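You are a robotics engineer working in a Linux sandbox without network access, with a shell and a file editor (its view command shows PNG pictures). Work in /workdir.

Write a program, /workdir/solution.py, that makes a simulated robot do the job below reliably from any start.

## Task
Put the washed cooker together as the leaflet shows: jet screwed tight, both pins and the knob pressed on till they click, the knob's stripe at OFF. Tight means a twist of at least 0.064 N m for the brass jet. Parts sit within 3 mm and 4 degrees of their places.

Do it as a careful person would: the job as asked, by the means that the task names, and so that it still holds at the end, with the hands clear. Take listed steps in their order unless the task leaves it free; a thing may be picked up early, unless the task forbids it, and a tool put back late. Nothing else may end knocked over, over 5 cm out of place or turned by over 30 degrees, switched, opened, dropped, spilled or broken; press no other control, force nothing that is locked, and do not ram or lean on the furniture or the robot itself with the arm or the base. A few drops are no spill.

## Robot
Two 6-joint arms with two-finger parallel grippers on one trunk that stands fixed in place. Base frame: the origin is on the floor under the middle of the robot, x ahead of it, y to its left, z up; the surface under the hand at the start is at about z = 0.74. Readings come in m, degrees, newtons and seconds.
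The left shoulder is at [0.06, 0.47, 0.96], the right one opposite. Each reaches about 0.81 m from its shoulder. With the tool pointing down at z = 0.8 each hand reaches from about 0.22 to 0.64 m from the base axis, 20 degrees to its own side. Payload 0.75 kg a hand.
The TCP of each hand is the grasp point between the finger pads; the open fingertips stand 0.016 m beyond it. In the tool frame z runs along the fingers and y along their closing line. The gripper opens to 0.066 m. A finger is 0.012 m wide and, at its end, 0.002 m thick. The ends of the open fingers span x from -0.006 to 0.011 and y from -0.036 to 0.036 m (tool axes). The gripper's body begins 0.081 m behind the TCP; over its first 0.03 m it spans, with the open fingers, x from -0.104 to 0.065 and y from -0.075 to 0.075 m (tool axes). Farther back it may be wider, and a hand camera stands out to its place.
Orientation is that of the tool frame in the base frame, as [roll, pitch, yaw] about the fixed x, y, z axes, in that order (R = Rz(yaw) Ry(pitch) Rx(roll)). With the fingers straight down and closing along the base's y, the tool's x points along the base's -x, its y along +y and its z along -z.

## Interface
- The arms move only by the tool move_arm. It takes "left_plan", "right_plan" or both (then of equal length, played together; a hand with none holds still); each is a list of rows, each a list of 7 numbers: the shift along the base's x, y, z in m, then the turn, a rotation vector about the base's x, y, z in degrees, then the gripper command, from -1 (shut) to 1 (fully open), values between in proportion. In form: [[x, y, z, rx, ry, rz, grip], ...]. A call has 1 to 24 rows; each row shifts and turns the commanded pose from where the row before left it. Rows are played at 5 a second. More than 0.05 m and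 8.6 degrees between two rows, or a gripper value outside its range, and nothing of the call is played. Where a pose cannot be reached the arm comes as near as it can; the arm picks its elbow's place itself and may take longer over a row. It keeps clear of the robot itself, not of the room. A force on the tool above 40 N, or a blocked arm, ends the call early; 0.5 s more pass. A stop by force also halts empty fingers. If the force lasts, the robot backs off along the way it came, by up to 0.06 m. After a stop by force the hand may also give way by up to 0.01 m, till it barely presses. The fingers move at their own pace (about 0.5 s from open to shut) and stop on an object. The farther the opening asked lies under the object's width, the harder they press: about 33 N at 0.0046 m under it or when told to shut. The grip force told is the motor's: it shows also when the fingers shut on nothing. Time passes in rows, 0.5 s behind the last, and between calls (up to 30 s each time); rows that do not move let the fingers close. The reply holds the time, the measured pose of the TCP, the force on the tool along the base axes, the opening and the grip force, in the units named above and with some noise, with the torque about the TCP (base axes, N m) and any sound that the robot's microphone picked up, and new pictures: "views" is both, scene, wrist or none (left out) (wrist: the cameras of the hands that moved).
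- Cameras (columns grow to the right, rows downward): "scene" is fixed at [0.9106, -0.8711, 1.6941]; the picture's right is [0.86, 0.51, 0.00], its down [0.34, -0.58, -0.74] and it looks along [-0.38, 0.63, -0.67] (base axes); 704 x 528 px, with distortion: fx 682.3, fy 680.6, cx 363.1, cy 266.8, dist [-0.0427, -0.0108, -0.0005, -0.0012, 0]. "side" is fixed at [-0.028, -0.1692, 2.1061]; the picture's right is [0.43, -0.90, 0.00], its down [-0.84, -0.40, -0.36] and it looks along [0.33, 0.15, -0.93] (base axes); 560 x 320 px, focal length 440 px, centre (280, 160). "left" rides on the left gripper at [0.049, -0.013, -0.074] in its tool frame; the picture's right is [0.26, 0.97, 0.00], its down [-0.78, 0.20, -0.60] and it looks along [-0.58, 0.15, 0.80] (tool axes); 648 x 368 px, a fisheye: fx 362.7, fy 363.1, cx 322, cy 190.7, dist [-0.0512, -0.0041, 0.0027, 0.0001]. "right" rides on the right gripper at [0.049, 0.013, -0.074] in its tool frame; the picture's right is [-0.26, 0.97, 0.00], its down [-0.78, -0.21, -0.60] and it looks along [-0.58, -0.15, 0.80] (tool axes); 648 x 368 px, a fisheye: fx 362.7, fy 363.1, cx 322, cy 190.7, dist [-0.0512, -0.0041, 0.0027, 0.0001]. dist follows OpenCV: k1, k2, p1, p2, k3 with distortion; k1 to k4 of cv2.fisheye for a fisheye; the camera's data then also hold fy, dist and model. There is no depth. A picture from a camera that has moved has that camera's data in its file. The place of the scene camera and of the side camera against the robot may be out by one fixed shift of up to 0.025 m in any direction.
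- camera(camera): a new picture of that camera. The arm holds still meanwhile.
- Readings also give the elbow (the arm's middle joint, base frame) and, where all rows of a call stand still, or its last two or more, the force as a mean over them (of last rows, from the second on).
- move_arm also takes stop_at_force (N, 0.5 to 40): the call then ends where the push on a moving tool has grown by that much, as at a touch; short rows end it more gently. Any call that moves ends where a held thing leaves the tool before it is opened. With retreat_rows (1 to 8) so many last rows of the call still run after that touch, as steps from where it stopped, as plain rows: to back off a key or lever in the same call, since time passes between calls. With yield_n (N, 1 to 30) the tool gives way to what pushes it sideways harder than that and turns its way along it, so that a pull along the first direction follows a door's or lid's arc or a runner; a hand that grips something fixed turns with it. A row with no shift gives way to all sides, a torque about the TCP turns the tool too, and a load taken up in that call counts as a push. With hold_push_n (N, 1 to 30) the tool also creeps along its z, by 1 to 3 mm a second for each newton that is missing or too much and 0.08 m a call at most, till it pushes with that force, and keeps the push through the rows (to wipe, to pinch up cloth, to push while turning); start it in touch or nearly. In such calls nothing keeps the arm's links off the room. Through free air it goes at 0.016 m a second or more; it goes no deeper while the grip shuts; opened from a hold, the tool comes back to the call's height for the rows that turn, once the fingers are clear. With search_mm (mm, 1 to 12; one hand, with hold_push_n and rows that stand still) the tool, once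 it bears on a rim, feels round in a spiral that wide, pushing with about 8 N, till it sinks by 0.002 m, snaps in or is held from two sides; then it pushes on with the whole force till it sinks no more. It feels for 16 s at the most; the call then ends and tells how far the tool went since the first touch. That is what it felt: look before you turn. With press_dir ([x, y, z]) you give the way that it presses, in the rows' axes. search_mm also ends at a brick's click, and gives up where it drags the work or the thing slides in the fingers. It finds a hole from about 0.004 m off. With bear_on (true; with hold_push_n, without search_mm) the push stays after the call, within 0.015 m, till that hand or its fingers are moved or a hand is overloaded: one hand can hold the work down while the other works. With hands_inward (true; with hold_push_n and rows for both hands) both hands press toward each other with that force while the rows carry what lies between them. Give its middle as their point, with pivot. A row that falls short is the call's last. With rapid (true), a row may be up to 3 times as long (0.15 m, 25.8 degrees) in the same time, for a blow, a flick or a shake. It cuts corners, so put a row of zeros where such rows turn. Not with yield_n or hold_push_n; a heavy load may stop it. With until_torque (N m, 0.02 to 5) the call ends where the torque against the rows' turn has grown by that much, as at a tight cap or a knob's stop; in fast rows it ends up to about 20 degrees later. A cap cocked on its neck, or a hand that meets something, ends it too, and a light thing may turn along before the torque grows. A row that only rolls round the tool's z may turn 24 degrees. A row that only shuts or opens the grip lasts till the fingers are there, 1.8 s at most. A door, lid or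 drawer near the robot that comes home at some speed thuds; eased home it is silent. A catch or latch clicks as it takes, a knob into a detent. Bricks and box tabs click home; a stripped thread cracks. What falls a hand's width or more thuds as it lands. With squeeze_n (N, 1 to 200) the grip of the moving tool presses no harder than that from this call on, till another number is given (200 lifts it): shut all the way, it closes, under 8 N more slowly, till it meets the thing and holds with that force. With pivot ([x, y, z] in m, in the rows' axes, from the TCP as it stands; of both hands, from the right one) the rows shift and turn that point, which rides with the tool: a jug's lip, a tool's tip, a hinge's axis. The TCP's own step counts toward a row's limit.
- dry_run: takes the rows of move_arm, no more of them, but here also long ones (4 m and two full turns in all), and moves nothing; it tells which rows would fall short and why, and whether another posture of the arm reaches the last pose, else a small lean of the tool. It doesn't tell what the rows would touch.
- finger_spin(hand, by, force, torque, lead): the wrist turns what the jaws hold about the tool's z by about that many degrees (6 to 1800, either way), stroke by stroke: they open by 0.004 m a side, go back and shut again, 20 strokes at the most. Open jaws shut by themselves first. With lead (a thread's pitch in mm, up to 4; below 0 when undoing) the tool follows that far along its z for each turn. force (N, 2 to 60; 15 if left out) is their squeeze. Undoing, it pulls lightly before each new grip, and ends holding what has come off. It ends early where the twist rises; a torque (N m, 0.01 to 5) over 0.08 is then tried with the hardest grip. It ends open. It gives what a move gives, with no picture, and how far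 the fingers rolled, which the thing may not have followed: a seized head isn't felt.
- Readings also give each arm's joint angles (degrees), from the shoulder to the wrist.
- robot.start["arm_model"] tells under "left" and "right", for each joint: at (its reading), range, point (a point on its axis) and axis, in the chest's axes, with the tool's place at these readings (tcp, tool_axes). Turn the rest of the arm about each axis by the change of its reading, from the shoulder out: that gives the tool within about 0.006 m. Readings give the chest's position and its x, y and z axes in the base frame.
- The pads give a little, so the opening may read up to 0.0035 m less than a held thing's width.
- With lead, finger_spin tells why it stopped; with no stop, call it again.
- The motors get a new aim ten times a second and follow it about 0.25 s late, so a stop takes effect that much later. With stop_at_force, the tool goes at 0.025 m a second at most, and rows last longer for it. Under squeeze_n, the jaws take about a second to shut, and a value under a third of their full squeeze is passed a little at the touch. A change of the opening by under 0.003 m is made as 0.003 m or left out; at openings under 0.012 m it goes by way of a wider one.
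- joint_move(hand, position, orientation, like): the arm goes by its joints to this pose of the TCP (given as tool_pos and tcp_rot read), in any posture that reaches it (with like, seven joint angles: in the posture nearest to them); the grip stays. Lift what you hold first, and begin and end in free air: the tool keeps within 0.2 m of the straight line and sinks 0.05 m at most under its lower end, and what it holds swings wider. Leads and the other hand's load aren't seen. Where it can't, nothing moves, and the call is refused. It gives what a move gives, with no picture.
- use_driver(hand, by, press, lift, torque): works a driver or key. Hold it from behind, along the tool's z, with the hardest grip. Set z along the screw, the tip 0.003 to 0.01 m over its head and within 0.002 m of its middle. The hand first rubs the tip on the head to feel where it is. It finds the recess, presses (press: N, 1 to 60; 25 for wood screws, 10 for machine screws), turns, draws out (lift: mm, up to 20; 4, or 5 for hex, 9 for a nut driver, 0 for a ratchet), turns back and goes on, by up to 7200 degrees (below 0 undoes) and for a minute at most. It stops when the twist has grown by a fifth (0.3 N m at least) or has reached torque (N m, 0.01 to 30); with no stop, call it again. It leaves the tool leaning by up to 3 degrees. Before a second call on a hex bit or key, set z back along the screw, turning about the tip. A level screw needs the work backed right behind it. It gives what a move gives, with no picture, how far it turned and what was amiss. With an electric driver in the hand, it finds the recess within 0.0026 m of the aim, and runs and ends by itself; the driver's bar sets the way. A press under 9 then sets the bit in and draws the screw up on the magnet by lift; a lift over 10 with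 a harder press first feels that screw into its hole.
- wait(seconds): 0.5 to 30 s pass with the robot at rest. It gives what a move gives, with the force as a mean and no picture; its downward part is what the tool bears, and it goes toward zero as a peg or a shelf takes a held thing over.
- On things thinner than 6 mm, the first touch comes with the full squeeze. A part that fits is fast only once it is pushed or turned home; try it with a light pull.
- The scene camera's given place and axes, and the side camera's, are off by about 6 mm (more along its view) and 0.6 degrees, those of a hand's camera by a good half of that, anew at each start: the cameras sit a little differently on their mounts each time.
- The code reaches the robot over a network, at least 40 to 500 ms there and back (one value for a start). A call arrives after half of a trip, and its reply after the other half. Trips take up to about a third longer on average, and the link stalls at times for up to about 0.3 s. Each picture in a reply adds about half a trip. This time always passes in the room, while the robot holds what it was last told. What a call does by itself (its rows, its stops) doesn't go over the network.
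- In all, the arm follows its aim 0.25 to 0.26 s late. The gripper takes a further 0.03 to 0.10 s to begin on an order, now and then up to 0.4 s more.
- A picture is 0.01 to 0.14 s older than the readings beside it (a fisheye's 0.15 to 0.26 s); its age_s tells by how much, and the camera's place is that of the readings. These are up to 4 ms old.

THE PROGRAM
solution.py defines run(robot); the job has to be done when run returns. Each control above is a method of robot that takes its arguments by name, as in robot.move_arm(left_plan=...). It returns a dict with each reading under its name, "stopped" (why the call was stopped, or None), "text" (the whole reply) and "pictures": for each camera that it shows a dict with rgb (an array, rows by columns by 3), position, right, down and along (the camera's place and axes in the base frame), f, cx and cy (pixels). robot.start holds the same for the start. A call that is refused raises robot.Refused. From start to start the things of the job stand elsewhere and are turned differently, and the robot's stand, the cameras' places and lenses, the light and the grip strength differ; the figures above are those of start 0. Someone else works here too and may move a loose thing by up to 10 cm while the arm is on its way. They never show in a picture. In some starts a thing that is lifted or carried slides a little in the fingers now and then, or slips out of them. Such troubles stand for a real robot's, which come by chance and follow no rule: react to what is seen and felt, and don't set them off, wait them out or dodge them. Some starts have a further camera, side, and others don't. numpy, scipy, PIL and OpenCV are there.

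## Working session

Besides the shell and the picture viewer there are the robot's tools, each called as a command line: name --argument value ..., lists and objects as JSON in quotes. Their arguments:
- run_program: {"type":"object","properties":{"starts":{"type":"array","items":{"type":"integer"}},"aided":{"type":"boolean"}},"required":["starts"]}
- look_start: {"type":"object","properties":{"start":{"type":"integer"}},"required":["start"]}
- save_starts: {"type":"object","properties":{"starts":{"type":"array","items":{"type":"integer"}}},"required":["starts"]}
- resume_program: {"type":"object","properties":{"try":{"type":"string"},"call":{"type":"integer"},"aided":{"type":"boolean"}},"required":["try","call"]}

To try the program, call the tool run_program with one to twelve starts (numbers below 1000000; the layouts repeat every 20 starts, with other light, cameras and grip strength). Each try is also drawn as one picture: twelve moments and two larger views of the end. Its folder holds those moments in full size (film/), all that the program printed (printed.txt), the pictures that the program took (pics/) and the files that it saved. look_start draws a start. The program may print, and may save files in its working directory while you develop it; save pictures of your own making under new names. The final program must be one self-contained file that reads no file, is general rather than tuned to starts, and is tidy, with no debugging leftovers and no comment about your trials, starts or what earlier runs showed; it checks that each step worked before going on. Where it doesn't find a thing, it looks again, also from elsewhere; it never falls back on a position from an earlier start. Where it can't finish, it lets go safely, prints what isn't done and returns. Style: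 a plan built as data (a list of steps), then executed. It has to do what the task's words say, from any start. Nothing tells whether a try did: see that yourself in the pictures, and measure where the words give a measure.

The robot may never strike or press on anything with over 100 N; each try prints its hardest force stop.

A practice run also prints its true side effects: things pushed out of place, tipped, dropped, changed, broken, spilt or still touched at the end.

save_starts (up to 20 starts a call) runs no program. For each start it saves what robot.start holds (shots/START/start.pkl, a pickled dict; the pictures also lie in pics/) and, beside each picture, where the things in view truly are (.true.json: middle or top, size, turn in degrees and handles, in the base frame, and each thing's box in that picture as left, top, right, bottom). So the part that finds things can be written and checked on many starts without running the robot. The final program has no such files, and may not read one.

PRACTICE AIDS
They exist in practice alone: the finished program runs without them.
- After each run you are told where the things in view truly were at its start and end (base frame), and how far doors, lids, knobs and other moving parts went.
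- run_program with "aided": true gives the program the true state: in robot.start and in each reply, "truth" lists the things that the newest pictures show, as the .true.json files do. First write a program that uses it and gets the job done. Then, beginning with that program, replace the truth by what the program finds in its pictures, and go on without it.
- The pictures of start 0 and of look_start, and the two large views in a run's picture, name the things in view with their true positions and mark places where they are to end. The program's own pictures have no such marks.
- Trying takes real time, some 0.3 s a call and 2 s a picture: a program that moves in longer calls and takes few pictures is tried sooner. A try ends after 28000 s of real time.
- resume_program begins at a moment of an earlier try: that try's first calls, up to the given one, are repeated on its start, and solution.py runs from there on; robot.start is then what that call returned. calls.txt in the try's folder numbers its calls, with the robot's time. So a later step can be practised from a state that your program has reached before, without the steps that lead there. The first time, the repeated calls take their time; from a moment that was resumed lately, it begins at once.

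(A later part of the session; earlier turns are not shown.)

```bash
cd /workdir; wc -l src/*.py dev/*.py; cat dev/dev.sh dev/build.sh
```

```text
   101 src/a_geometry.py
   134 src/b_shapes.py
   228 src/c_view.py
   273 src/d_arm.py
    98 src/e_parts.py
    87 src/f_survey.py
    86 src/f_zfind.py
    54 src/g_work.py
   177 src/h_scout.py
   192 src/i_hand.py
   174 src/j_fit.py
    54 src/j_zway.py
   166 src/k_job.py
    12 dev/b2.py
    24 dev/b3.py
    42 dev/base0.py
    98 dev/bodyfit.py
    21 dev/col.py
    33 dev/cookfit.py
  1824 dev/core.py
    15 dev/d1.py
    15 dev/d2.py
     3 dev/ed.py
    13 dev/fake.py
    18 dev/fing.py
    45 dev/fing2.py
    22 dev/jx.py
    12 dev/kin0.py
    24 dev/lay.py
     2 dev/models.py
    10 dev/mont.py
    18 dev/p1.py
     8 dev/p2.py
    23 dev/plan0.py
    10 dev/plot.py
    45 dev/rim2.py
    28 dev/rim3.py
    52 dev/rimfit.py
     7 dev/s1.py
    17 dev/s2.py
     9 dev/sh.py
    53 dev/shapefit.py
    17 dev/sheet.py
    10 dev/show.py
   114 dev/spy.py
     8 dev/t1.py
    12 dev/t2.py
    13 dev/t3.py
    19 dev/t4.py
    14 dev/t5.py
    20 dev/t6.py
     9 dev/t7.py
    21 dev/v1.py
     7 dev/v2.py
    14 dev/verdict.py
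    36 dev/vis0.py
   148 dev/x0.py
    15 dev/x1.py
    13 dev/z.py
  4817 total
#!/bin/bash
# dev.sh [until] [run step]: builds solution.py with logging
cd /workdir; cp dev/spy.py /tmp/x.py; [ -n "$EXTRA" ] && cat $EXTRA >> /tmp/x.py
echo "UNTIL='$1'" >> /tmp/x.py
if [ -n "$2" ]; then echo "RESUME=('$2','$3')" >> /tmp/x.py; grep "STEP $3" runs/$2/log.txt; else echo "RESUME=None" >> /tmp/x.py; fi
dev/build.sh /tmp/x.py
#!/bin/bash
# build.sh [experiment file]: concatenates src/*.py (and the experiment, whose run() wins) into solution.py
cd /workdir; cat src/*.py $1 > solution.py; python3 -m py_compile solution.py && wc -l solution.py
```

```bash
cd /workdir; cat src/a_geometry.py src/b_shapes.py src/c_view.py
```

```text
import copy
from collections import Counter, namedtuple
from itertools import product

import cv2
import numpy as np
from scipy.optimize import least_squares
from scipy.spatial.transform import Rotation

MM = 0.001
DEG = np.pi / 180
UP = np.array([0.0, 0.0, 1.0])


class Setback(Exception):
    """An attempt at a step has failed."""


# ---------------------------------------------------------------- poses (4 x 4)

def frame(at=(0, 0, 0), axes=np.eye(3)):
    pose = np.eye(4)
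    pose[:3, :3], pose[:3, 3] = axes, at
    return pose


def spin(rotvec):
    return cv2.Rodrigues(np.asarray(rotvec, float))[0]


def rotvec(axes):
    return Rotation.from_matrix(axes).as_rotvec()


def about(axis, degrees):
    return spin(np.eye(3)["xyz".index(axis)] * degrees * DEG)


def upright(at, yaw=0.0):
    return frame(at, about("z", yaw))


def inverse(pose):
    return frame(-pose[:3, :3].T @ pose[:3, 3], pose[:3, :3].T)


def carry(pose, points):
    return np.asarray(points, float) @ pose[:3, :3].T + pose[:3, 3]


def nudged(pose, twist):
    """The pose shifted by twist[:3] and turned about its own origin by twist[3:]."""
    return frame(pose[:3, 3] + twist[:3], spin(twist[3:]) @ pose[:3, :3])


def shifted(pose, by):
    return frame(pose[:3, 3] + by, pose[:3, :3])


def gap(start, end):
    """The twist that takes one pose to another."""
    return np.r_[end[:3, 3] - start[:3, 3], rotvec(end[:3, :3] @ start[:3, :3].T)]


def heading(vector):
    return np.arctan2(vector[1], vector[0]) / DEG


def yaw_of(pose):
    return heading(pose[:3, 0])


def tilt_of(pose):
    return np.arccos(np.clip(pose[2, 2], -1, 1)) / DEG


def wrap(degrees, period=360):
    return (degrees + period / 2) % period - period / 2


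def flat(vector):
    return float(np.hypot(vector[0], vector[1]))


def unit(vectors):
    return vectors / (np.linalg.norm(vectors, axis=-1, keepdims=True) + 1e-12)


def squared_up(axes):
    u, _, v = np.linalg.svd(np.array(axes, float))
    return u @ v


def spread(*sigmas):
    """Standard deviations of a pose: three in mm, three in degrees."""
    return np.array(sigmas, float) * ([MM] * 3 + [DEG] * 3)


def hinged(pose, point, shift_axes, turn_axes):
    """The six twists of a pose that shift it along some axes and turn it about others through a point."""
    return np.block([[shift_axes, np.cross(turn_axes.T, pose[:3, 3] - point).T], [np.zeros((3, 3)), turn_axes]])


# ---------------------------------------------------------------- shapes (sizes in mm)

SKIN = 0.35 * MM


def line(a, b, step):
    """Points along a straight edge, and its direction at each."""
    count = max(1, int(np.linalg.norm(b - a) / step))
    return a + (b - a) * ((np.arange(count) + 0.5) / count)[:, None], np.tile(unit(b - a), (count, 1))


def slab(points, eye, low, high):
    """The stretch (0 to 1) of each sight line that runs between two heights."""
    if high - low < 2 * SKIN:
        return np.zeros((2, len(points)))
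    rise = eye[2] - points[:, 2]
    rise = np.where(abs(rise) < 1e-9, 1e-9, rise)
    a, b = (low + SKIN - points[:, 2]) / rise, (high - SKIN - points[:, 2]) / rise
    return np.maximum(np.minimum(a, b), 0), np.minimum(np.maximum(a, b), 1)


class Round:
    """A disc, ring or cone. Rims: T and B are its top and bottom, t and b its bore's, S its sides."""

    def __init__(self, low, high, radius, bore=0, top=None, at=(0, 0), colour="grey", rims="TBtbS"):
        self.low, self.high, self.radius, self.bore = low * MM, high * MM, radius * MM, bore * MM
        self.top = self.radius if top is None else top * MM
        self.at, self.colour, self.rims = np.r_[at, 0] * MM, colour, rims

    def circle(self, radius, height, step):
        count = int(np.clip(2 * np.pi * radius / step, 10, 72))
        angle = np.arange(count) * 2 * np.pi / count
        out = np.c_[np.cos(angle), np.sin(angle), np.zeros(count)]
        return self.at + radius * out + height * UP, np.cross(UP, out)

    def moved(self, by):
        twin = copy.copy(self)
        twin.at, twin.low, twin.high = self.at + by * [1, 1, 0], self.low + by[2], self.high + by[2]
        return twin

    def edges(self, eye, step):
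        rims = dict(T=(self.top, self.high), B=(self.radius, self.low),
                    t=(self.bore, self.high), b=(self.bore, self.low))
        found = [self.circle(*rim, step) for key, rim in rims.items() if key in self.rims and rim[0]]
        away = eye - self.at
        if "S" in self.rims and flat(away) > 1.5 * self.radius:
            for side in (-1, 1):
                out = about("z", heading(away) + side * np.arccos(self.radius / flat(away)) / DEG)[:, 0]
                found.append(line(self.at + self.radius * out + self.low * UP,
                                  self.at + self.top * out + self.high * UP, step))
        return found

    def skin(self, step):
        levels = (0.25, 0.75)
        top = [self.circle(self.bore + k * (self.top - self.bore), self.high, step)[0] for k in levels]
        wall = [self.circle(self.radius + k * (self.top - self.radius),
                            self.low + k * (self.high - self.low), step)[0] for k in levels]
        return np.vstack(top + wall)

    def distance(self, points):
        out = np.linalg.norm((points - self.at)[:, :2], axis=1)
        return np.max([out - self.radius, self.bore - out, points[:, 2] - self.high, self.low - points[:, 2]], 0)

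    def hides(self, points, eye):
        first, last = slab(points, eye, self.low, self.high)
        start, way = (points - self.at)[:, :2], (eye - points)[:, :2]
        nearest = np.clip(-(start * way).sum(1) / ((way * way).sum(1) + 1e-12), first, last)
        near, a, b = (np.linalg.norm(start + way * t[:, None], axis=1) for t in (nearest, first, last))
        return (first < last) & (near < min(self.radius, self.top) - SKIN) & (np.maximum(a, b) > self.bore + SKIN)


class Prism:
    """An upright prism on a convex outline that runs anticlockwise."""

    def __init__(self, low, high, outline, colour="grey", rims="TBS"):
        self.low, self.high, self.colour, self.rims = low * MM, high * MM, colour, rims
        self.corners = np.c_[outline, np.zeros(len(outline))] * MM
        self.next, self.radius = np.roll(self.corners, -1, 0), np.linalg.norm(self.corners, axis=1).max()

    def moved(self, by):
        return Prism((self.low + by[2]) / MM, (self.high + by[2]) / MM, (self.corners + by)[:, :2] / MM, self.colour, self.rims)

    def edges(self, eye, step):
        found = []
        for a, b in zip(self.corners, self.next):
            low, high = self.low * UP, self.high * UP
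            ends = dict(T=(a + high, b + high), B=(a + low, b + low), S=(a + low, a + high))
            found += [line(*ends[key], max(step, np.linalg.norm(b - a) / 40)) for key in self.rims]
        return found

    def skin(self, step):
        middle = self.corners.mean(0)
        rim = np.vstack([line(a, b, step)[0] for a, b in zip(self.corners, self.next)])
        return np.vstack([(rim + middle) / 2 + self.high * UP, rim + (self.low + self.high) / 2 * UP])

    def distance(self, points):
        sides = [(points - a) @ unit(np.cross(b - a, UP)) for a, b in zip(self.corners, self.next)]
        return np.max(sides + [points[:, 2] - self.high, self.low - points[:, 2]], 0)

    def hides(self, points, eye):
        first, last = slab(points, eye, self.low, self.high)
        for a, b in zip(self.corners, self.next):
            out = unit(np.cross(b - a, UP))
            outside, rate = (points - a) @ out + SKIN, (eye - points) @ out
            crossing = -outside / np.where(abs(rate) < 1e-9, 1e-9, rate)
            first = np.where(rate < 0, np.maximum(first, crossing), first)
            last = np.where(rate < 0, last, np.minimum(last, crossing))
        return first < last


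def box(x0, x1, y0, y1, yaw=0):
    return np.array([(x0, y0), (x1, y0), (x1, y1), (x0, y1)]) @ about("z", yaw)[:2, :2].T


def polygon(radius, sides):
    return np.array([about("z", k * 360 / sides)[:2, 0] * radius for k in range(sides)])


def hidden(solids, pose, points, eye):
    """Which points the solids, standing at pose, hide from the eye."""
    back = inverse(pose)
    points, eye = carry(back, points), carry(back, eye)
    return np.any([solid.hides(points, eye) for solid in solids], 0)


def outline(solids, pose, eye, step):
    """The visible edges of the solids, in their own frame: points and directions."""
    eye = carry(inverse(pose), eye)
    edges = [edge for solid in solids for edge in solid.edges(eye, step)]
    points, ways = (np.vstack(column) for column in zip(*edges))
    seen = ~hidden(solids, np.eye(4), points, eye)
    return points[seen], ways[seen]


# ---------------------------------------------------------------- pictures

# One finger in the tool frame (mm; y counts from its inner face): its crisp edges, and its bulk.
FINGER_EDGES = np.array([[(7.2, 0, 15.5), (-0.9, 0, 15.5)],
                         [(-2.5, 0.2, 13.1), (-11.3, 2.6, -11.6)],
                         [(8.3, 3.2, 13.9), (11.7, 9.8, -2.4)]]) * MM
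FINGER_BULK = [np.array(points) * MM for points in (
    [(8, 0, 15.5), (8, 2.6, 15.5), (-1.7, 0, 15.5), (-1.7, 2.6, 15.5), (16, 18, -22),
     (17, 0, -48), (17, 24, -48), (-24, 6, -48), (-24, 24, -48)],
    [(10 + 12 * np.cos(a), y, -44 + 12 * np.sin(a)) for a in np.arange(12) * np.pi / 6 for y in (8, 38)],
    [(x, y, -48) for x in (-30, 5) for y in (10, 55)])]

# For each colour: the least and the most yellowness, redness and brightness that it shows.
COLOURS = dict(brass=[(0.125, 0, 0.2), (1, 0.13, 2)], copper=[(0.03, 0.12, 0.1), (0.16, 1, 2)],
               red=[(-0.06, 0.09, 0.1), (0.04, 1, 2)], white=[(-0.05, -0.05, 0.72), (0.05, 0.04, 2)],
               grey=[(-0.06, -0.06, 0.25), (0.04, 0.03, 0.92)], black=[(-0.08, -0.08, -1), (0.05, 0.04, 0.6)],
               shade=[(-0.08, -0.08, -1), (0.12, 0.1, 0.55)], enamel=[(-0.08, -0.08, -1), (0.05, 0.04, 0.85)])


def on_fingers(points, opening):
    """Points of one finger, laid on both."""
    return [(points + [0, opening / 2, 0]) * [1, side, 1] for side in (1, -1)]


def sample(image, pixels):
    """The image at these pixels, and 0 outside it."""
    grid = np.asarray(pixels, np.float32).reshape(-1, 2)
    count = len(grid)
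    grid = np.pad(grid, ((0, -count % 256), (0, 0))).reshape(-1, 256, 2)
    values = cv2.remap(image, grid, None, cv2.INTER_LINEAR)
    return values.reshape(-1, *image.shape[2:])[:count].reshape(*np.shape(pixels)[:-1], *image.shape[2:])


class View:
    """A picture of a hand's fisheye camera, taken from a known pose."""

    def __init__(self, picture, pose):
        self.picture, self.rgb, self.pose = picture, picture["rgb"], pose
        self.focal = np.array([picture["f"], picture["fy"]])
        self.centre = np.array([picture["cx"], picture["cy"]])
        self.dist = np.array(picture["dist"][:4])
        self.image = cv2.GaussianBlur(self.rgb.astype(np.float32), (0, 0), 0.7)
        self.free = np.pad(np.ones(np.array(self.rgb.shape[:2]) - 4, np.float32), 2)
        self.blockers, self.maps = [], {}

    @property
    def eye(self):
        return self.pose[:3, 3]

    def bend(self, angle):
        return 1 + angle ** 2 * np.polyval(self.dist[::-1], angle ** 2)

    def project(self, points):
        local = (points - self.eye) @ self.pose[:3, :3]
        off = np.hypot(local[..., 0], local[..., 1]) + 1e-12
        angle = np.minimum(np.arctan2(off, local[..., 2]), 1.5)
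        return local[..., :2] * (angle * self.bend(angle) / off)[..., None] * self.focal + self.centre

    def ray(self, pixels):
        off = (np.asarray(pixels, float) - self.centre) / self.focal
        angle = bent = np.linalg.norm(off, axis=-1, keepdims=True) + 1e-12
        for _ in range(8):
            angle = bent / self.bend(angle)
        return np.concatenate([off / bent * np.sin(angle), np.cos(angle)], -1) @ self.pose[:3, :3].T

    def on_level(self, pixels, height):
        ray = self.ray(pixels)
        return self.eye + ray * ((height - self.eye[2]) / np.minimum(ray[..., 2:], -1e-3))

    def mask_fingers(self, tool, opening):
        for bulk in FINGER_BULK:
            for finger in on_fingers(bulk, opening):
                between = np.linspace(0, 1, 9)[:, None, None, None]
                cloud = (finger[:, None] * between + finger[None] * (1 - between)).reshape(-1, 3)
                hull = cv2.convexHull(np.round(self.project(carry(tool, cloud))).astype(np.int32))
                cv2.fillConvexPoly(self.free, hull, 0)
                cv2.polylines(self.free, [hull], True, 0, 4)

    def sees(self, points):
        seen = sample(self.free, self.project(points)) > 0.99
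        for solids, pose in self.blockers:
            seen &= ~hidden(solids, pose, points, self.eye)
        return seen

    def across(self, points, ways):
        """Where edge points fall in the picture, and the direction across each edge."""
        pixels = self.project(points)
        along = unit(self.project(points + ways * 0.1 * MM) - pixels)
        return pixels, along[..., ::-1] * [1, -1]

    def find_edges(self, pixels, normals, reach):
        """For each point: how far along its normal the likeliest edge lies, and how clear it is."""
        steps = np.arange(-reach - 1.5, reach + 1.51, 0.5)
        comb = pixels[:, None] + normals[:, None] * steps[:, None]
        along = (normals[:, ::-1] * [1, -1])[:, None]
        profile = sum(sample(self.image, comb + k * along) for k in (-1, 0, 1)) / 3
        free = sample(self.free, comb) > 0.99
        slope = np.linalg.norm(profile[:, 2:] - profile[:, :-2], axis=2)
        slope *= 140 / (40 + (profile[:, 2:] + profile[:, :-2]).mean(2) / 2)
        left, middle, right = slope[:, :-2], slope[:, 1:-1], slope[:, 2:]
        peak = (middle >= left) & (middle > right) & free[:, :-4] & free[:, 4:]
        merit = peak * np.minimum(middle, 25 + middle / 10) * np.exp(-(steps[2:-2] / reach) ** 2)
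        best = np.arange(len(pixels)), merit.argmax(1)
        curve = np.minimum(left[best] - 2 * middle[best] + right[best], -1e-6)
        offset = steps[2:-2][best[1]] + np.clip(0.25 * (left[best] - right[best]) / curve, -0.25, 0.25)
        return offset, np.clip((middle[best] - 3) / 10, 0, 1) * peak[best]

    def grain(self, blur):
        """The direction and strength of the picture's edges, spread over blur pixels."""
        if blur not in self.maps:
            gain = 17 / (40 + self.image.mean(2, keepdims=True))
            dx, dy = (cv2.Sobel(self.image, -1, *order) * gain for order in ((1, 0), (0, 1)))
            grain = np.dstack([(dx * dx - dy * dy).sum(2), 2 * (dx * dy).sum(2)])
            grain *= (self.free / ((dx * dx + dy * dy).sum(2) + 50))[..., None]
            self.maps[blur] = cv2.GaussianBlur(grain, (0, 0), blur)
        return self.maps[blur]

    def scan(self, points, ways, shifts, blur):
        """For each shift of these edges: how well the picture's edges run along them, to within blur pixels."""
        x, y = self.across(points + shifts.mean(0), ways)[1].T
        grain = sample(self.grain(blur), self.project(points + shifts[:, None]))
        return (grain * np.c_[x * x - y * y, 2 * x * y]).sum(2).mean(1)

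    def clutter(self, points):
        """How much of the picture at these points is edges, from 0 to 1."""
        return (np.linalg.norm(sample(self.grain(1.6), self.project(points)), axis=1) * self.sees(points)).mean()

    def tint(self, colour):
        """How well each pixel has this colour, from 0 to 1."""
        if colour not in self.maps:
            red, green, blue = self.image.transpose(2, 0, 1)
            total = red + green + blue + 20
            tones = np.dstack([(green - blue) / total, (red - green) / total, total / np.percentile(total, 90)])
            low, high = np.array(COLOURS[colour])
            inside = np.minimum(tones - low, high - tones) / [0.03, 0.03, 0.2] + 0.5
            self.maps[colour] = (np.clip(inside, 0, 1).prod(2) * self.free).astype(np.float32)
        return self.maps[colour]

    def colour_match(self, solids, pose, shifts=np.zeros((1, 3))):
        """For each shift of the solids: how well the picture has their colours."""
        found, shown = 0, 1e-3
        for solid in solids:
            if solid.colour:
                points = carry(pose, solid.skin(max(3 * MM, solid.radius / 2)))
                points = points[~hidden(solids, pose, points, self.eye)]
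                if len(points):
                    pixels = self.project(points + shifts[:, None])
                    found = found + sample(self.tint(solid.colour), pixels).sum(1)
                    shown = shown + sample(self.free, pixels).sum(1)
        return found / shown + np.zeros(len(shifts))


class Fit:
    """A shape's pose as pictures show it."""

    def __init__(self, pose, matched=0.0, expected=0, information=None):
        self.pose, self.matched, self.expected, self.information = pose, matched, expected, information
        self.share = self.merit = matched / max(expected, 12)


def fit_edges(views, edges_of, pose, sigma, reaches, start=None):
    """Moves a shape till its edges lie on those in the pictures; sigma is how far the pose may be off.

    edges_of(view, pose) gives the edges that should show; reaches are the search widths in pixels.
    """
    sigma = np.asarray(sigma)
    loose = sigma if sigma.ndim == 2 else np.diag(sigma)
    twist = np.zeros(6) if start is None else np.linalg.lstsq(loose, gap(pose, start), rcond=None)[0]
    fit = Fit(pose)
    for reach in reaches:
        now = nudged(pose, loose @ twist)
        offsets, weights, slopes = [], [], []
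        for view in views:
            points, ways = edges_of(view, now)
            points, ways = carry(now, points), ways @ now[:3, :3].T
            seen = view.sees(points)
            if not seen.any():
                continue
            points = points[seen]
            pixels, normals = view.across(points, ways[seen])
            offset, weight = view.find_edges(pixels, normals, reach)
            rate = np.stack([((view.project(points + 0.1 * MM * axis) - pixels) * normals).sum(1)
                             for axis in np.eye(3)], 1) / (0.1 * MM)
            offsets.append(offset)
            weights.append(weight)
            slopes.append(np.c_[rate, np.cross(points - now[:3, 3], rate)])
        if not offsets:
            return Fit(pose)
        offset, weight, slope = np.concatenate(offsets), np.concatenate(weights), np.vstack(slopes)
        scale, step = max(reach / 4, 0.7), np.zeros(6)
        for soft in (3, 2, 1.5, 1, 1):
            miss = offset - slope @ loose @ step
            trust = weight / (1 + (miss / (soft * scale)) ** 2) / (1.5 * scale) ** 2
            information = slope.T @ (slope * trust[:, None])
            step = np.linalg.solve(loose.T @ information @ loose + np.eye(6),
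                                   loose.T @ slope.T @ (trust * offset) - twist)
        miss = offset - slope @ loose @ step
        twist = twist + step
        fit = Fit(nudged(pose, loose @ twist), (weight * np.exp(-miss ** 2 / 2)).sum(), len(miss), information)
    return fit


def edges_of(solids):
    def edges(view, pose):
        pixel = np.linalg.norm(view.eye - pose[:3, 3]) / view.focal[0]
        return outline(solids, pose, view.eye, 3.5 * pixel)
    return edges


def fit_shape(views, solids, pose, sigma, reaches=(6, 4, 3, 2.5, 2), start=None):
    return fit_edges(views, edges_of(solids), pose, sigma, reaches, start)


def lattice(step, *halves):
    """Shifts, step apart, out to these half widths along x, y and z."""
    ticks = [np.arange(-int(half / step), int(half / step) + 1) * step for half in halves]
    return np.stack(np.meshgrid(*ticks), -1).reshape(-1, 3)


def peaks(places, scores, apart, count):
    """Indices of the best scores whose places lie apart."""
    scores, found = np.array(scores, float), []
    while len(found) < count and np.isfinite(scores).any():
        found.append(scores.argmax())
        scores[np.linalg.norm(places - places[found[-1]], axis=1) < apart] = -np.inf
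    return found
```

```bash
cd /workdir; cat src/d_arm.py src/e_parts.py
```

```text
# ---------------------------------------------------------------- the arms

JOINTS = [0, 1, 3, 4, 5, 6]
STIFFNESS = np.array([43, 290, 240, 10.4, 40, 10.4])        # N m / rad
FRICTION = np.array([0.3, 0.6, 0.28, 0.2, 0.2, 0.4]) * DEG  # how far a moving joint trails its command
FADE = np.array([0.5, 1, 1, 1, 1, 1])                       # the soft waist loses that lead when it stops
FULL_OPENING = 66 * MM
REACH = 0.588                                               # shoulder to wrist, the elbow still bent
HAND = 0.2                                                  # wrist to TCP
SIGHT = np.array([14, 0, 15]) * MM                          # tool frame: a point amid the camera's free view
# How far the arm may differ from its readings: its height, joint zeros, joint sag per N m, the tool's seat.
ERROR_SIZE = np.r_[4 * MM, np.array([1, 1, 3, 3, 3, 0.08, 0.15, 0.5]) * DEG, spread(1.5, 1.5, 1.5, 0.3, 0.3, 0.3)]


def hand_axes(azimuth, lean=0.0):
    """Fingers down, leaning toward the azimuth; they close across it, level."""
    return about("z", azimuth) @ about("y", 180 - lean)


class Chain:
    """An arm's kinematics, as read or corrected by its calibrated errors."""

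    def __init__(self, model, chest):
        self.zero = np.array(model["at"])[JOINTS] * DEG
        self.limits = np.array(model["range"])[JOINTS] * DEG
        self.axes = unit(np.array(model["axis"])[JOINTS])
        self.points = np.array(model["point"])[JOINTS] + chest
        self.tool = frame(np.array(model["tcp"]) + chest, squared_up(model["tool_axes"]).T)
        self.shoulder = self.points[1]

    def links(self, joints):
        pose, axes, points = np.eye(4), [], []
        for axis, point, angle in zip(self.axes, self.points, joints - self.zero):
            axes.append(pose[:3, :3] @ axis)
            points.append(carry(pose, point))
            turn = spin(axis * angle)
            pose = pose @ frame(point - turn @ point, turn)
        pose, axes, points = pose @ self.tool, np.array(axes), np.array(points)
        return pose, np.c_[np.cross(axes, pose[:3, 3] - points), axes].T, points

    def weight_torques(self, joints):
        """Roughly what the arm's weight puts on the shoulder, the elbow and the wrist."""
        pose, jacobian, points = self.links(joints)
        masses = [(points[1] + points[2]) / 2, points[3], (points[4] + pose[:3, 3]) / 2]
        return np.array([sum(np.cross(mass - points[joint], -8.5 * UP) @ jacobian[3:, joint] for mass in masses[k:])
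                         for k, joint in enumerate((1, 2, 4))])

    def pose(self, joints, errors=None):
        if errors is None:
            return self.links(joints)[0]
        true = joints + np.r_[0, errors[1:6]]
        true[[1, 2, 4]] += errors[6:9] * self.weight_torques(joints)
        return shifted(self.links(true)[0], errors[0] * UP) @ frame(errors[9:12], spin(errors[12:]))

    def triangle(self, wrist):
        """The arm's bearing, the upper arm's rise and the elbow's angle that put the wrist at this point."""
        upper, fore = np.linalg.norm(np.diff(self.points[[1, 2, 4]], axis=0), axis=1)
        way = wrist - self.shoulder
        span = np.clip(np.linalg.norm(way), 0.05, 0.99 * (upper + fore))
        return np.array([heading(way) * DEG * self.axes[0, 2],
                         -np.arctan2(way[2], flat(way)) - np.arccos((upper ** 2 + span ** 2 - fore ** 2) / (2 * upper * span)),
                         -np.arccos((upper ** 2 + fore ** 2 - span ** 2) / (2 * upper * fore))])

    def within_limits(self, joints, margin):
        return np.all((joints > self.limits[:, 0] + margin) & (joints < self.limits[:, 1] - margin))

    def estimate(self, pose):
        """The joints of a faultless arm for this pose of the tool, elbow up and wrist bent down."""
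        joints = np.zeros(6)
        joints[:3] = self.zero[:3] + self.triangle(pose[:3, 3] - HAND * pose[:3, 2]) - self.triangle(self.points[4])
        straight, jacobian, _ = self.links(joints)
        basis = np.c_[jacobian[3:, 3], jacobian[3:, 4], np.cross(jacobian[3:, 3], jacobian[3:, 4])]
        joints[3:] = Rotation.from_matrix(basis.T @ pose[:3, :3] @ straight[:3, :3].T @ basis).as_euler("XYX")
        return joints

    def solve(self, pose, errors):
        """The joints that put the tool at this pose in spite of the errors; None if there are none."""
        joints = self.estimate(pose)
        for _ in range(15):
            miss = gap(self.pose(joints, errors), pose)
            if np.linalg.norm(miss) < 2e-5:
                bent = joints[2] > 20 * DEG and joints[4] > 8 * DEG
                return joints if bent and self.within_limits(joints, 3 * DEG) else None
            jacobian = self.links(joints)[1]
            step = np.linalg.solve(jacobian.T @ jacobian + 1e-6 * np.eye(6), jacobian.T @ miss)
            joints = joints + step * min(1, 0.3 / abs(step).max())
            joints[2] = max(joints[2], 15 * DEG)
        return None


class Arm:
    """One arm and its camera. Poses are true ones; the joints are steered to make up for their errors."""

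    def __init__(self, robot, side):
        self.robot, self.side = robot, side
        self.chain = Chain(robot.start["arm_model"][side], np.array(robot.start["chest position"]))
        self.errors, self.sounds = np.zeros(15), []
        self.read(robot.start)
        picture = robot.start["pictures"][side]
        camera = frame(picture["position"], squared_up([picture[k] for k in ("right", "down", "along")]).T)
        self.mount = inverse(self.chain.pose(self.joints)) @ camera
        self.grip = FULL_OPENING
        self.bias = np.array([0, -0.3, -0.2, 0, 0, 0]) * DEG     # what the command needs beyond friction and push
        self.drag, self.push = np.zeros(6), np.zeros(6)
        self.take_command()

    def read(self, reply):
        self.reply = reply
        coarse = np.array(reply[self.side + "_joint angles"])[JOINTS] * DEG
        told = frame(reply[self.side + "_tool_pos"],
                     Rotation.from_euler("xyz", reply[self.side + "_tcp_rot"], degrees=True).as_matrix())
        pose, jacobian, _ = self.chain.links(coarse)
        trust = 1 / spread(0.06, 0.06, 0.06, 0.04, 0.04, 0.04)
        self.joints = coarse + np.linalg.lstsq(np.r_[jacobian * trust[:, None], np.eye(6) / (0.04 * DEG)],
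                                               np.r_[gap(pose, told) * trust, np.zeros(6)], rcond=None)[0]
        self.opening = reply[self.side + "_opening"]
        self.sounds += [sound for sound in ("snap", "click", "pop") if sound in str(reply.get("heard"))]

    def call(self, control, **arguments):
        try:
            return getattr(self.robot, control)(**arguments)
        except self.robot.Refused as refusal:
            raise Setback(f"the robot refused: {refusal}") from None

    @property
    def tool(self):
        return self.chain.pose(self.joints, self.errors)

    @property
    def aim(self):
        return self.chain.pose(self.goal, self.errors)

    def take_command(self):
        """Sets the robot's commanded pose to a known one, where the hand is now (in free air)."""
        joints, pose = self.joints, self.chain.pose(self.joints + self.bias)
        position = np.round(pose[:3, 3], 4)
        angles = np.round(Rotation.from_matrix(pose[:3, :3]).as_euler("xyz", degrees=True), 1)
        self.read(self.call("joint_move", hand=self.side, position=position.tolist(), orientation=angles.tolist(),
                            like=np.insert(joints / DEG, 2, 0).tolist()))
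        self.command = frame(position, Rotation.from_euler("xyz", angles, degrees=True).as_matrix())
        self.goal, self.adrift = joints, False

    def play(self, route, push=None, **options):
        """Takes the joints along a route, a row a point, while the hand's push grows to the given wrench."""
        grip = float(np.clip(2 * self.grip / FULL_OPENING - 1, -1, 1))
        pushes = np.linspace(self.push, np.zeros(6) if push is None else push, len(route) + 1)[1:]
        rows, poses = [], [self.command]
        for joints, self.push in zip(route, pushes):
            self.drag = np.clip(FADE * self.drag + (joints - self.goal) / (0.1 * DEG), -1, 1)
            self.goal = joints
            bend = self.chain.links(joints)[1].T @ self.push / STIFFNESS
            pose = self.chain.pose(joints + self.bias + FRICTION * self.drag + bend)
            size = gap(poses[-1], pose)
            pieces = int(max(np.linalg.norm(size[:3]) / 0.045, np.linalg.norm(size[3:]) / (8 * DEG))) + 1
            for left in range(pieces, 0, -1):
                twist = gap(poses[-1], pose) / left
                row = np.r_[np.round(twist[:3], 4), np.round(twist[3:] / DEG, 1)]
                poses.append(nudged(poses[-1], row * ([1] * 3 + [DEG] * 3)))
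                rows.append(row.tolist() + [grip])
        for first in range(0, len(rows), 24):
            self.read(self.call("move_arm", **{self.side + "_plan": rows[first:first + 24]}, **options))
            self.command = poses[min(first + 24, len(rows))]
            if self.reply["stopped"] or "out of reach" in self.reply["text"]:
                self.goal, self.command = self.joints, self.chain.pose(self.joints + self.bias)
                self.drag, self.push, self.adrift = np.zeros(6), np.zeros(6), True
                raise Setback(self.reply["stopped"] or f"the {self.side} arm fell short")

    def solve(self, pose):
        return self.chain.solve(pose, self.errors)

    def route(self, poses, step, start=None):
        """Joints that take the TCP along straight lines through these poses, step apart."""
        route = [self.goal if start is None else start]
        for pose in poses:
            first, last = route[-1], self.solve(pose)
            if last is None:
                raise Setback(f"the {self.side} arm cannot reach {np.round(pose[:3, 3], 3)}")
            here = self.chain.pose(first, self.errors)
            twist = gap(here, pose)
            count = 1 + int(max(np.linalg.norm(twist[:3]) / step, np.linalg.norm(twist[3:]) / min(8 * step, 7 * DEG),
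                                abs(last - first).max() / (9 * DEG)))
            for share in np.arange(1, count) / count:
                blend = first + share * (last - first)
                axes = self.chain.pose(blend, self.errors)[:3, :3]
                straight = self.solve(frame(here[:3, 3] + share * twist[:3], axes))
                route.append(blend if straight is None else straight)
            route.append(last)
        return route[1:]

    def move(self, *poses, step=25 * MM, linger=0):
        route = self.route(poses, step)
        self.play(route + route[-1:] * linger)

    def rest(self, rows=1, **options):
        self.play([self.goal] * rows, **{"push": self.push, **options})

    def set_grip(self, opening, **options):
        self.grip = opening
        self.rest(3, **options)

    def swoop(self, pose, *onward):
        """Comes down onto a pose at a slant, always the same way so that friction repeats, and goes on."""
        aside = about("z", self.azimuth(pose[:3, 3])) @ [-7 * MM, 8 * MM, 15 * MM]
        route = self.route([shifted(pose, aside)], 12 * MM)
        route += self.route([pose], 2.5 * MM, route[-1])
        self.play(route + (self.route(onward, 1.2 * MM, route[-1]) or route[-1:] * 2))

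    def settle(self, pose, within=1.5 * MM, least=1):
        """Swoops onto a pose in free air and trims the commands, till the pose is met."""
        weights = np.array([1, 1, 1, HAND, HAND, HAND])
        for attempt in range(1, 8):
            self.swoop(pose)
            miss = gap(self.tool, pose) * weights
            good = flat(miss) < within and abs(miss[2]) < 1.5 * within and flat(miss[3:]) < DEG * HAND
            if good and least == 1:
                return
            jacobian = self.chain.links(self.joints)[1] * weights[:, None]
            step = np.linalg.solve(jacobian.T @ jacobian + 0.02 ** 2 * np.eye(6), jacobian.T @ miss)
            gain = np.clip(np.linalg.norm(miss[:3]) / (3 * MM), 0.9 / attempt, 0.9)
            self.bias = np.clip(self.bias + gain * step, -3 * DEG, 3 * DEG)
            if good and attempt >= least:
                return

    def sink(self, pose, beyond=0.0):
        """Comes straight down onto a pose, or beyond it, trimming the drift. Tells how high over it the hand stops."""
        trim, height = np.zeros(3), self.tool[2, 3] - pose[2, 3]
        for level in np.linspace(height, -beyond, 2 + int(abs(height + beyond) / (4 * MM)))[1:]:
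            self.move(shifted(pose, level * UP + trim), step=1.5 * MM)
            miss = pose[:3, 3] + level * UP - self.tool[:3, 3]
            if miss[2] < -5 * MM:
                break
            trim = np.clip(trim + 0.7 * miss * (abs(miss) > 0.6 * MM), -3 * MM, 3 * MM)
        return self.tool[2, 3] - pose[2, 3]

    def rise(self, height):
        self.move(shifted(self.aim, height * UP), step=6 * MM)

    def relax(self):
        """Stops pressing on what the hand touches."""
        self.goal, self.drag = self.joints, np.zeros(6)
        self.rest(2, push=None)

    def azimuth(self, point):
        return heading(point - self.chain.shoulder)

    def stretch(self, pose):
        return np.linalg.norm(pose[:3, 3] - HAND * pose[:3, 2] - self.chain.shoulder)

    def reaches(self, pose, margin=0.0):
        """Whether the arm takes this pose with its elbow and its wrist still well bent."""
        if self.stretch(pose) > REACH - margin:
            return False
        joints = self.chain.estimate(pose)
        return (joints[4] > 22 * DEG and abs(joints[[3, 5]]).max() < 150 * DEG
                and self.chain.within_limits(joints, 8 * DEG))

    def viewpoint(self, point, distance, lean=0, aside=0, roll=0):
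        """A pose from which the camera sees the point just clear of the fingertips, leaning more if it must."""
        eye = self.mount[:3, 3]
        for more in range(lean, 56, 3):
            axes = about("z", self.azimuth(point) + aside) @ about("x", roll) @ hand_axes(0, more)
            pose = frame(point - axes @ (eye + unit(SIGHT - eye) * distance), axes)
            if self.reaches(pose, 8 * MM):
                return pose
        return None

    def look(self):
        view = View(self.call("camera", camera=self.side)["pictures"][self.side], self.tool @ self.mount)
        view.tool, view.joints, view.opening = self.tool, self.joints, self.opening
        view.mask_fingers(view.tool, view.opening)
        return view


# ---------------------------------------------------------------- the cooker and its parts (mm)

TABLE = 0.74
TRAY, BLOCK = TABLE + 4 * MM, TABLE + 9 * MM    # where the feet of the parts and of the pins stand
COOKER_TOP = TABLE + 69.5 * MM
WHITE_SOCKET, COPPER_SOCKET, SPINDLE = (-37, 37), (-37, -37), (-130, -88.3)
# The cooker's frame lies on its top, in the middle of the burner; x points to the back and to OFF.
BURNER = [Round(0, 3.6, 62.1, bore=37, rims="TB"), Round(0, 2.8, 62, bore=36, rims="t"),
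          Round(-17.3, 0, 62, bore=35.15, rims="b"), Round(-17.1, -11.4, 9, rims="TBS")]
TOP = Prism(0, 0, box(-171.7, 104.3, -138, 138), rims="T")
COOKER = BURNER + [
    TOP, Round(-11.4, -3.6, 2.5, rims="S"),
    Round(0.4, 4.3, 8.15, at=SPINDLE, rims="TB"), Round(4.3, 18.5, 3, at=SPINDLE, rims="S"),
    Round(18.5, 19.7, 3, top=1.9, at=SPINDLE, rims="T")] + [
    solid for at in (WHITE_SOCKET, COPPER_SOCKET) for solid in (Round(4.6, 11.45, 6.65, bore=2.7, at=at, rims="BtS"),
                                                                Round(11.45, 12, 6.9, bore=3.8, at=at, rims="T"))]
BODY = [Prism(-68, -18, box(-172, 105, -147, 147)), Round(-18, 0, 140, bore=36), Prism(-18, 0, box(-172, -40, -140, 140))]
WORK_PLACE = np.array([0.48, 0, COOKER_TOP])
# Distance (mm), lean, azimuth and roll (degrees) of the hand for the pictures that calibrate an arm.
CALIBRATION_VIEWS = [(300, 0, 0, 0), (330, 24, 0, 0), (240, 0, -30, 10), (220, 36, -28, 0), (190, 0, 0, -12),
                     (230, 0, 30, 0), (220, 36, 28, 0), (180, 39, 0, 0), (165, 0, 0, 8)]


class Part:
    """A loose part. Its frame lies under its middle; seat is that point on the finished cooker.

    entry is its height over the seat where it can first meet the cooker, width its size between the fingers, and
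    period the turn after which it looks the same (0 if it is round). The fingertips go tip over its foot, aside and
    ahead of its axis, at one of its turns. swing and dip are the hand's moves at the seat; play is the seat's.
    """

    def __init__(self, name, side, solids, seat, entry, width, tip, period=0, turns=range(0, 360, 12), aside=0, ahead=0,
                 stands=TRAY, swing=0, dip=0, play=3):
        self.name, self.side, self.solids, self.period, self.stands = name, side, solids, period, stands
        self.seat, self.entry, self.width, self.tip = np.array(seat) * MM, entry * MM, width * MM, tip * MM
        self.turns, self.aside, self.ahead = turns, aside * MM, ahead * MM
        self.swing, self.dip, self.play = swing, dip, play
        self.opening = min(self.width + 16 * MM, FULL_OPENING)
        self.height = max(solid.high for solid in solids)
        self.radius = max(solid.radius for solid in solids)
        self.slender = self.height > 2 * self.radius

    def middle(self, pose):
        return carry(pose, self.height / 2 * UP)

    def bottom(self, pose):
        """The height of its lowest point."""
        return pose[2, 3] - self.radius * np.sin(tilt_of(pose) * DEG)

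    def fills(self, opening):
        """Whether shut fingers with this opening may be holding it."""
        return max(self.width - 5 * MM, 0.3 * MM) < opening < self.width + 2.5 * MM


JET = Part("brass jet", "right", [
    Prism(0, 16.7, polygon(7.5, 6), "brass"), Round(16.7, 20, 6.5, top=3.8, colour="brass", rims="T")],
    seat=(0, 0, -9.5), entry=6.6, width=13, tip=4, period=60, turns=range(0, 360, 60), swing=36)
TUBE = Part("mixing tube", "right", [
    Round(0, 33.4, 12.5, bore=9.5, colour=None), Round(33.4, 33.4, 9.5, colour="shade", rims="")],
    seat=(0, 0, -17.4), entry=27, width=25, tip=19)
SENSOR = Part("flame sensor", "left", [
    Round(0, 7.2, 2.5, colour=None, rims="BS"), Round(7.2, 22.7, 4.3, colour="copper"),
    Round(22.7, 32, 2.1, top=1.1, colour="copper", rims="S")],
    seat=(*COPPER_SOCKET, 5), entry=7, width=8.6, tip=11, stands=BLOCK, play=0.3)
SPARK = Part("spark pin", "left", [
    Round(0, 7.9, 2.5, colour=None, rims="BS"), Round(7.9, 23.3, 5.25, colour="white"),
    Round(23.3, 32, 0.7, colour=None, rims="S")],
    seat=(*WHITE_SOCKET, 5), entry=7, width=10, tip=11, stands=BLOCK, play=0.3)
HEAD = Part("burner head", "right", [
    Round(0, 7, 33, bore=13, colour=None, rims=""), Round(7, 10.8, 41.7, bore=12.8, rims="Tt"),
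    Round(10.8, 21, 23.7, bore=12.8, rims="TB"), Round(21, 23.2, 23.7, top=22.5, bore=13, rims="Tt")],
    seat=(0, 0, -2.6), entry=34, width=47, tip=13)
CROWN = Part("burner crown", "right", [
    Round(0.5, 2.95, 37.2, bore=25, colour=None, rims="TBb"), Round(2.95, 8.3, 37.2, 25, 28.9, colour="brass", rims="T"),
    Round(8.3, 20.6, 29.05, bore=24.9, colour=None, rims="TS"), Round(20.6, 21.1, 29.05, 24.9, 28.5, colour="brass", rims="t")],
    seat=(0, 0, 8.3), entry=22, width=58, tip=9)
CAP = Part("burner cap", "right", [
    Round(0, 6.2, 21, colour=None, rims=""), Round(6.2, 12.4, 29.5, colour=None, rims="TB"),
    Round(12.4, 15.4, 29.5, top=27.4, colour="enamel", rims="T")],
    seat=(0, 0, 23), entry=6, width=59, tip=5)
RING = Part("drip ring", "right", [
    Round(0, 17, 87.2, bore=84.7, rims="TBtS"), Round(0, 1.4, 85, bore=63.2, rims="Tt")],
    seat=(0, 0, 0), entry=39, width=2, tip=4.5, aside=86)
COLLAR = Part("knob collar", "left", [
    Round(0, 2, 24.7, bore=11, colour=None, rims="B"), Round(2, 6.7, 25, bore=9, colour="red", rims="Tb"),
    Round(6.7, 9.2, 25, top=23.3, bore=8.85, colour="red", rims="Tt")],
    seat=(*SPINDLE, 0), entry=21, width=50, tip=2)
KNOB = Part("knob", "left", [
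    Round(0, 9.8, 18.8, colour="black"), Prism(9.8, 24.5, box(-18.3, 18.3, -5.2, 5.2), "black"),
    Prism(24.5, 24.5, box(4.3, 16.8, -1.9, 1.9), "white", rims="T")],
    seat=(*SPINDLE, 9.2), entry=11, width=10.4, tip=13, period=360, turns=(0, 180))
SUPPORT = Part("pan support", "left", [Round(0.5, 10.9, 93.9, bore=88.6, colour="black", rims="TBtb")] + [
    solid for yaw in range(0, 360, 90) for solid in (Prism(48, 59.5, box(40, 98.5, -2.7, 2.7, yaw), "black"),
                                                     Prism(3, 48, box(90.5, 98.5, -2.7, 2.7, yaw), None, rims="S"))],
    seat=(0, 0, 0), entry=19, width=5.4, tip=44, period=90, turns=(0, 90, 180, 270), ahead=-48, dip=6)
PARTS = [RING, SUPPORT, HEAD, CROWN, CAP, COLLAR, KNOB, TUBE, JET, SENSOR, SPARK]
```

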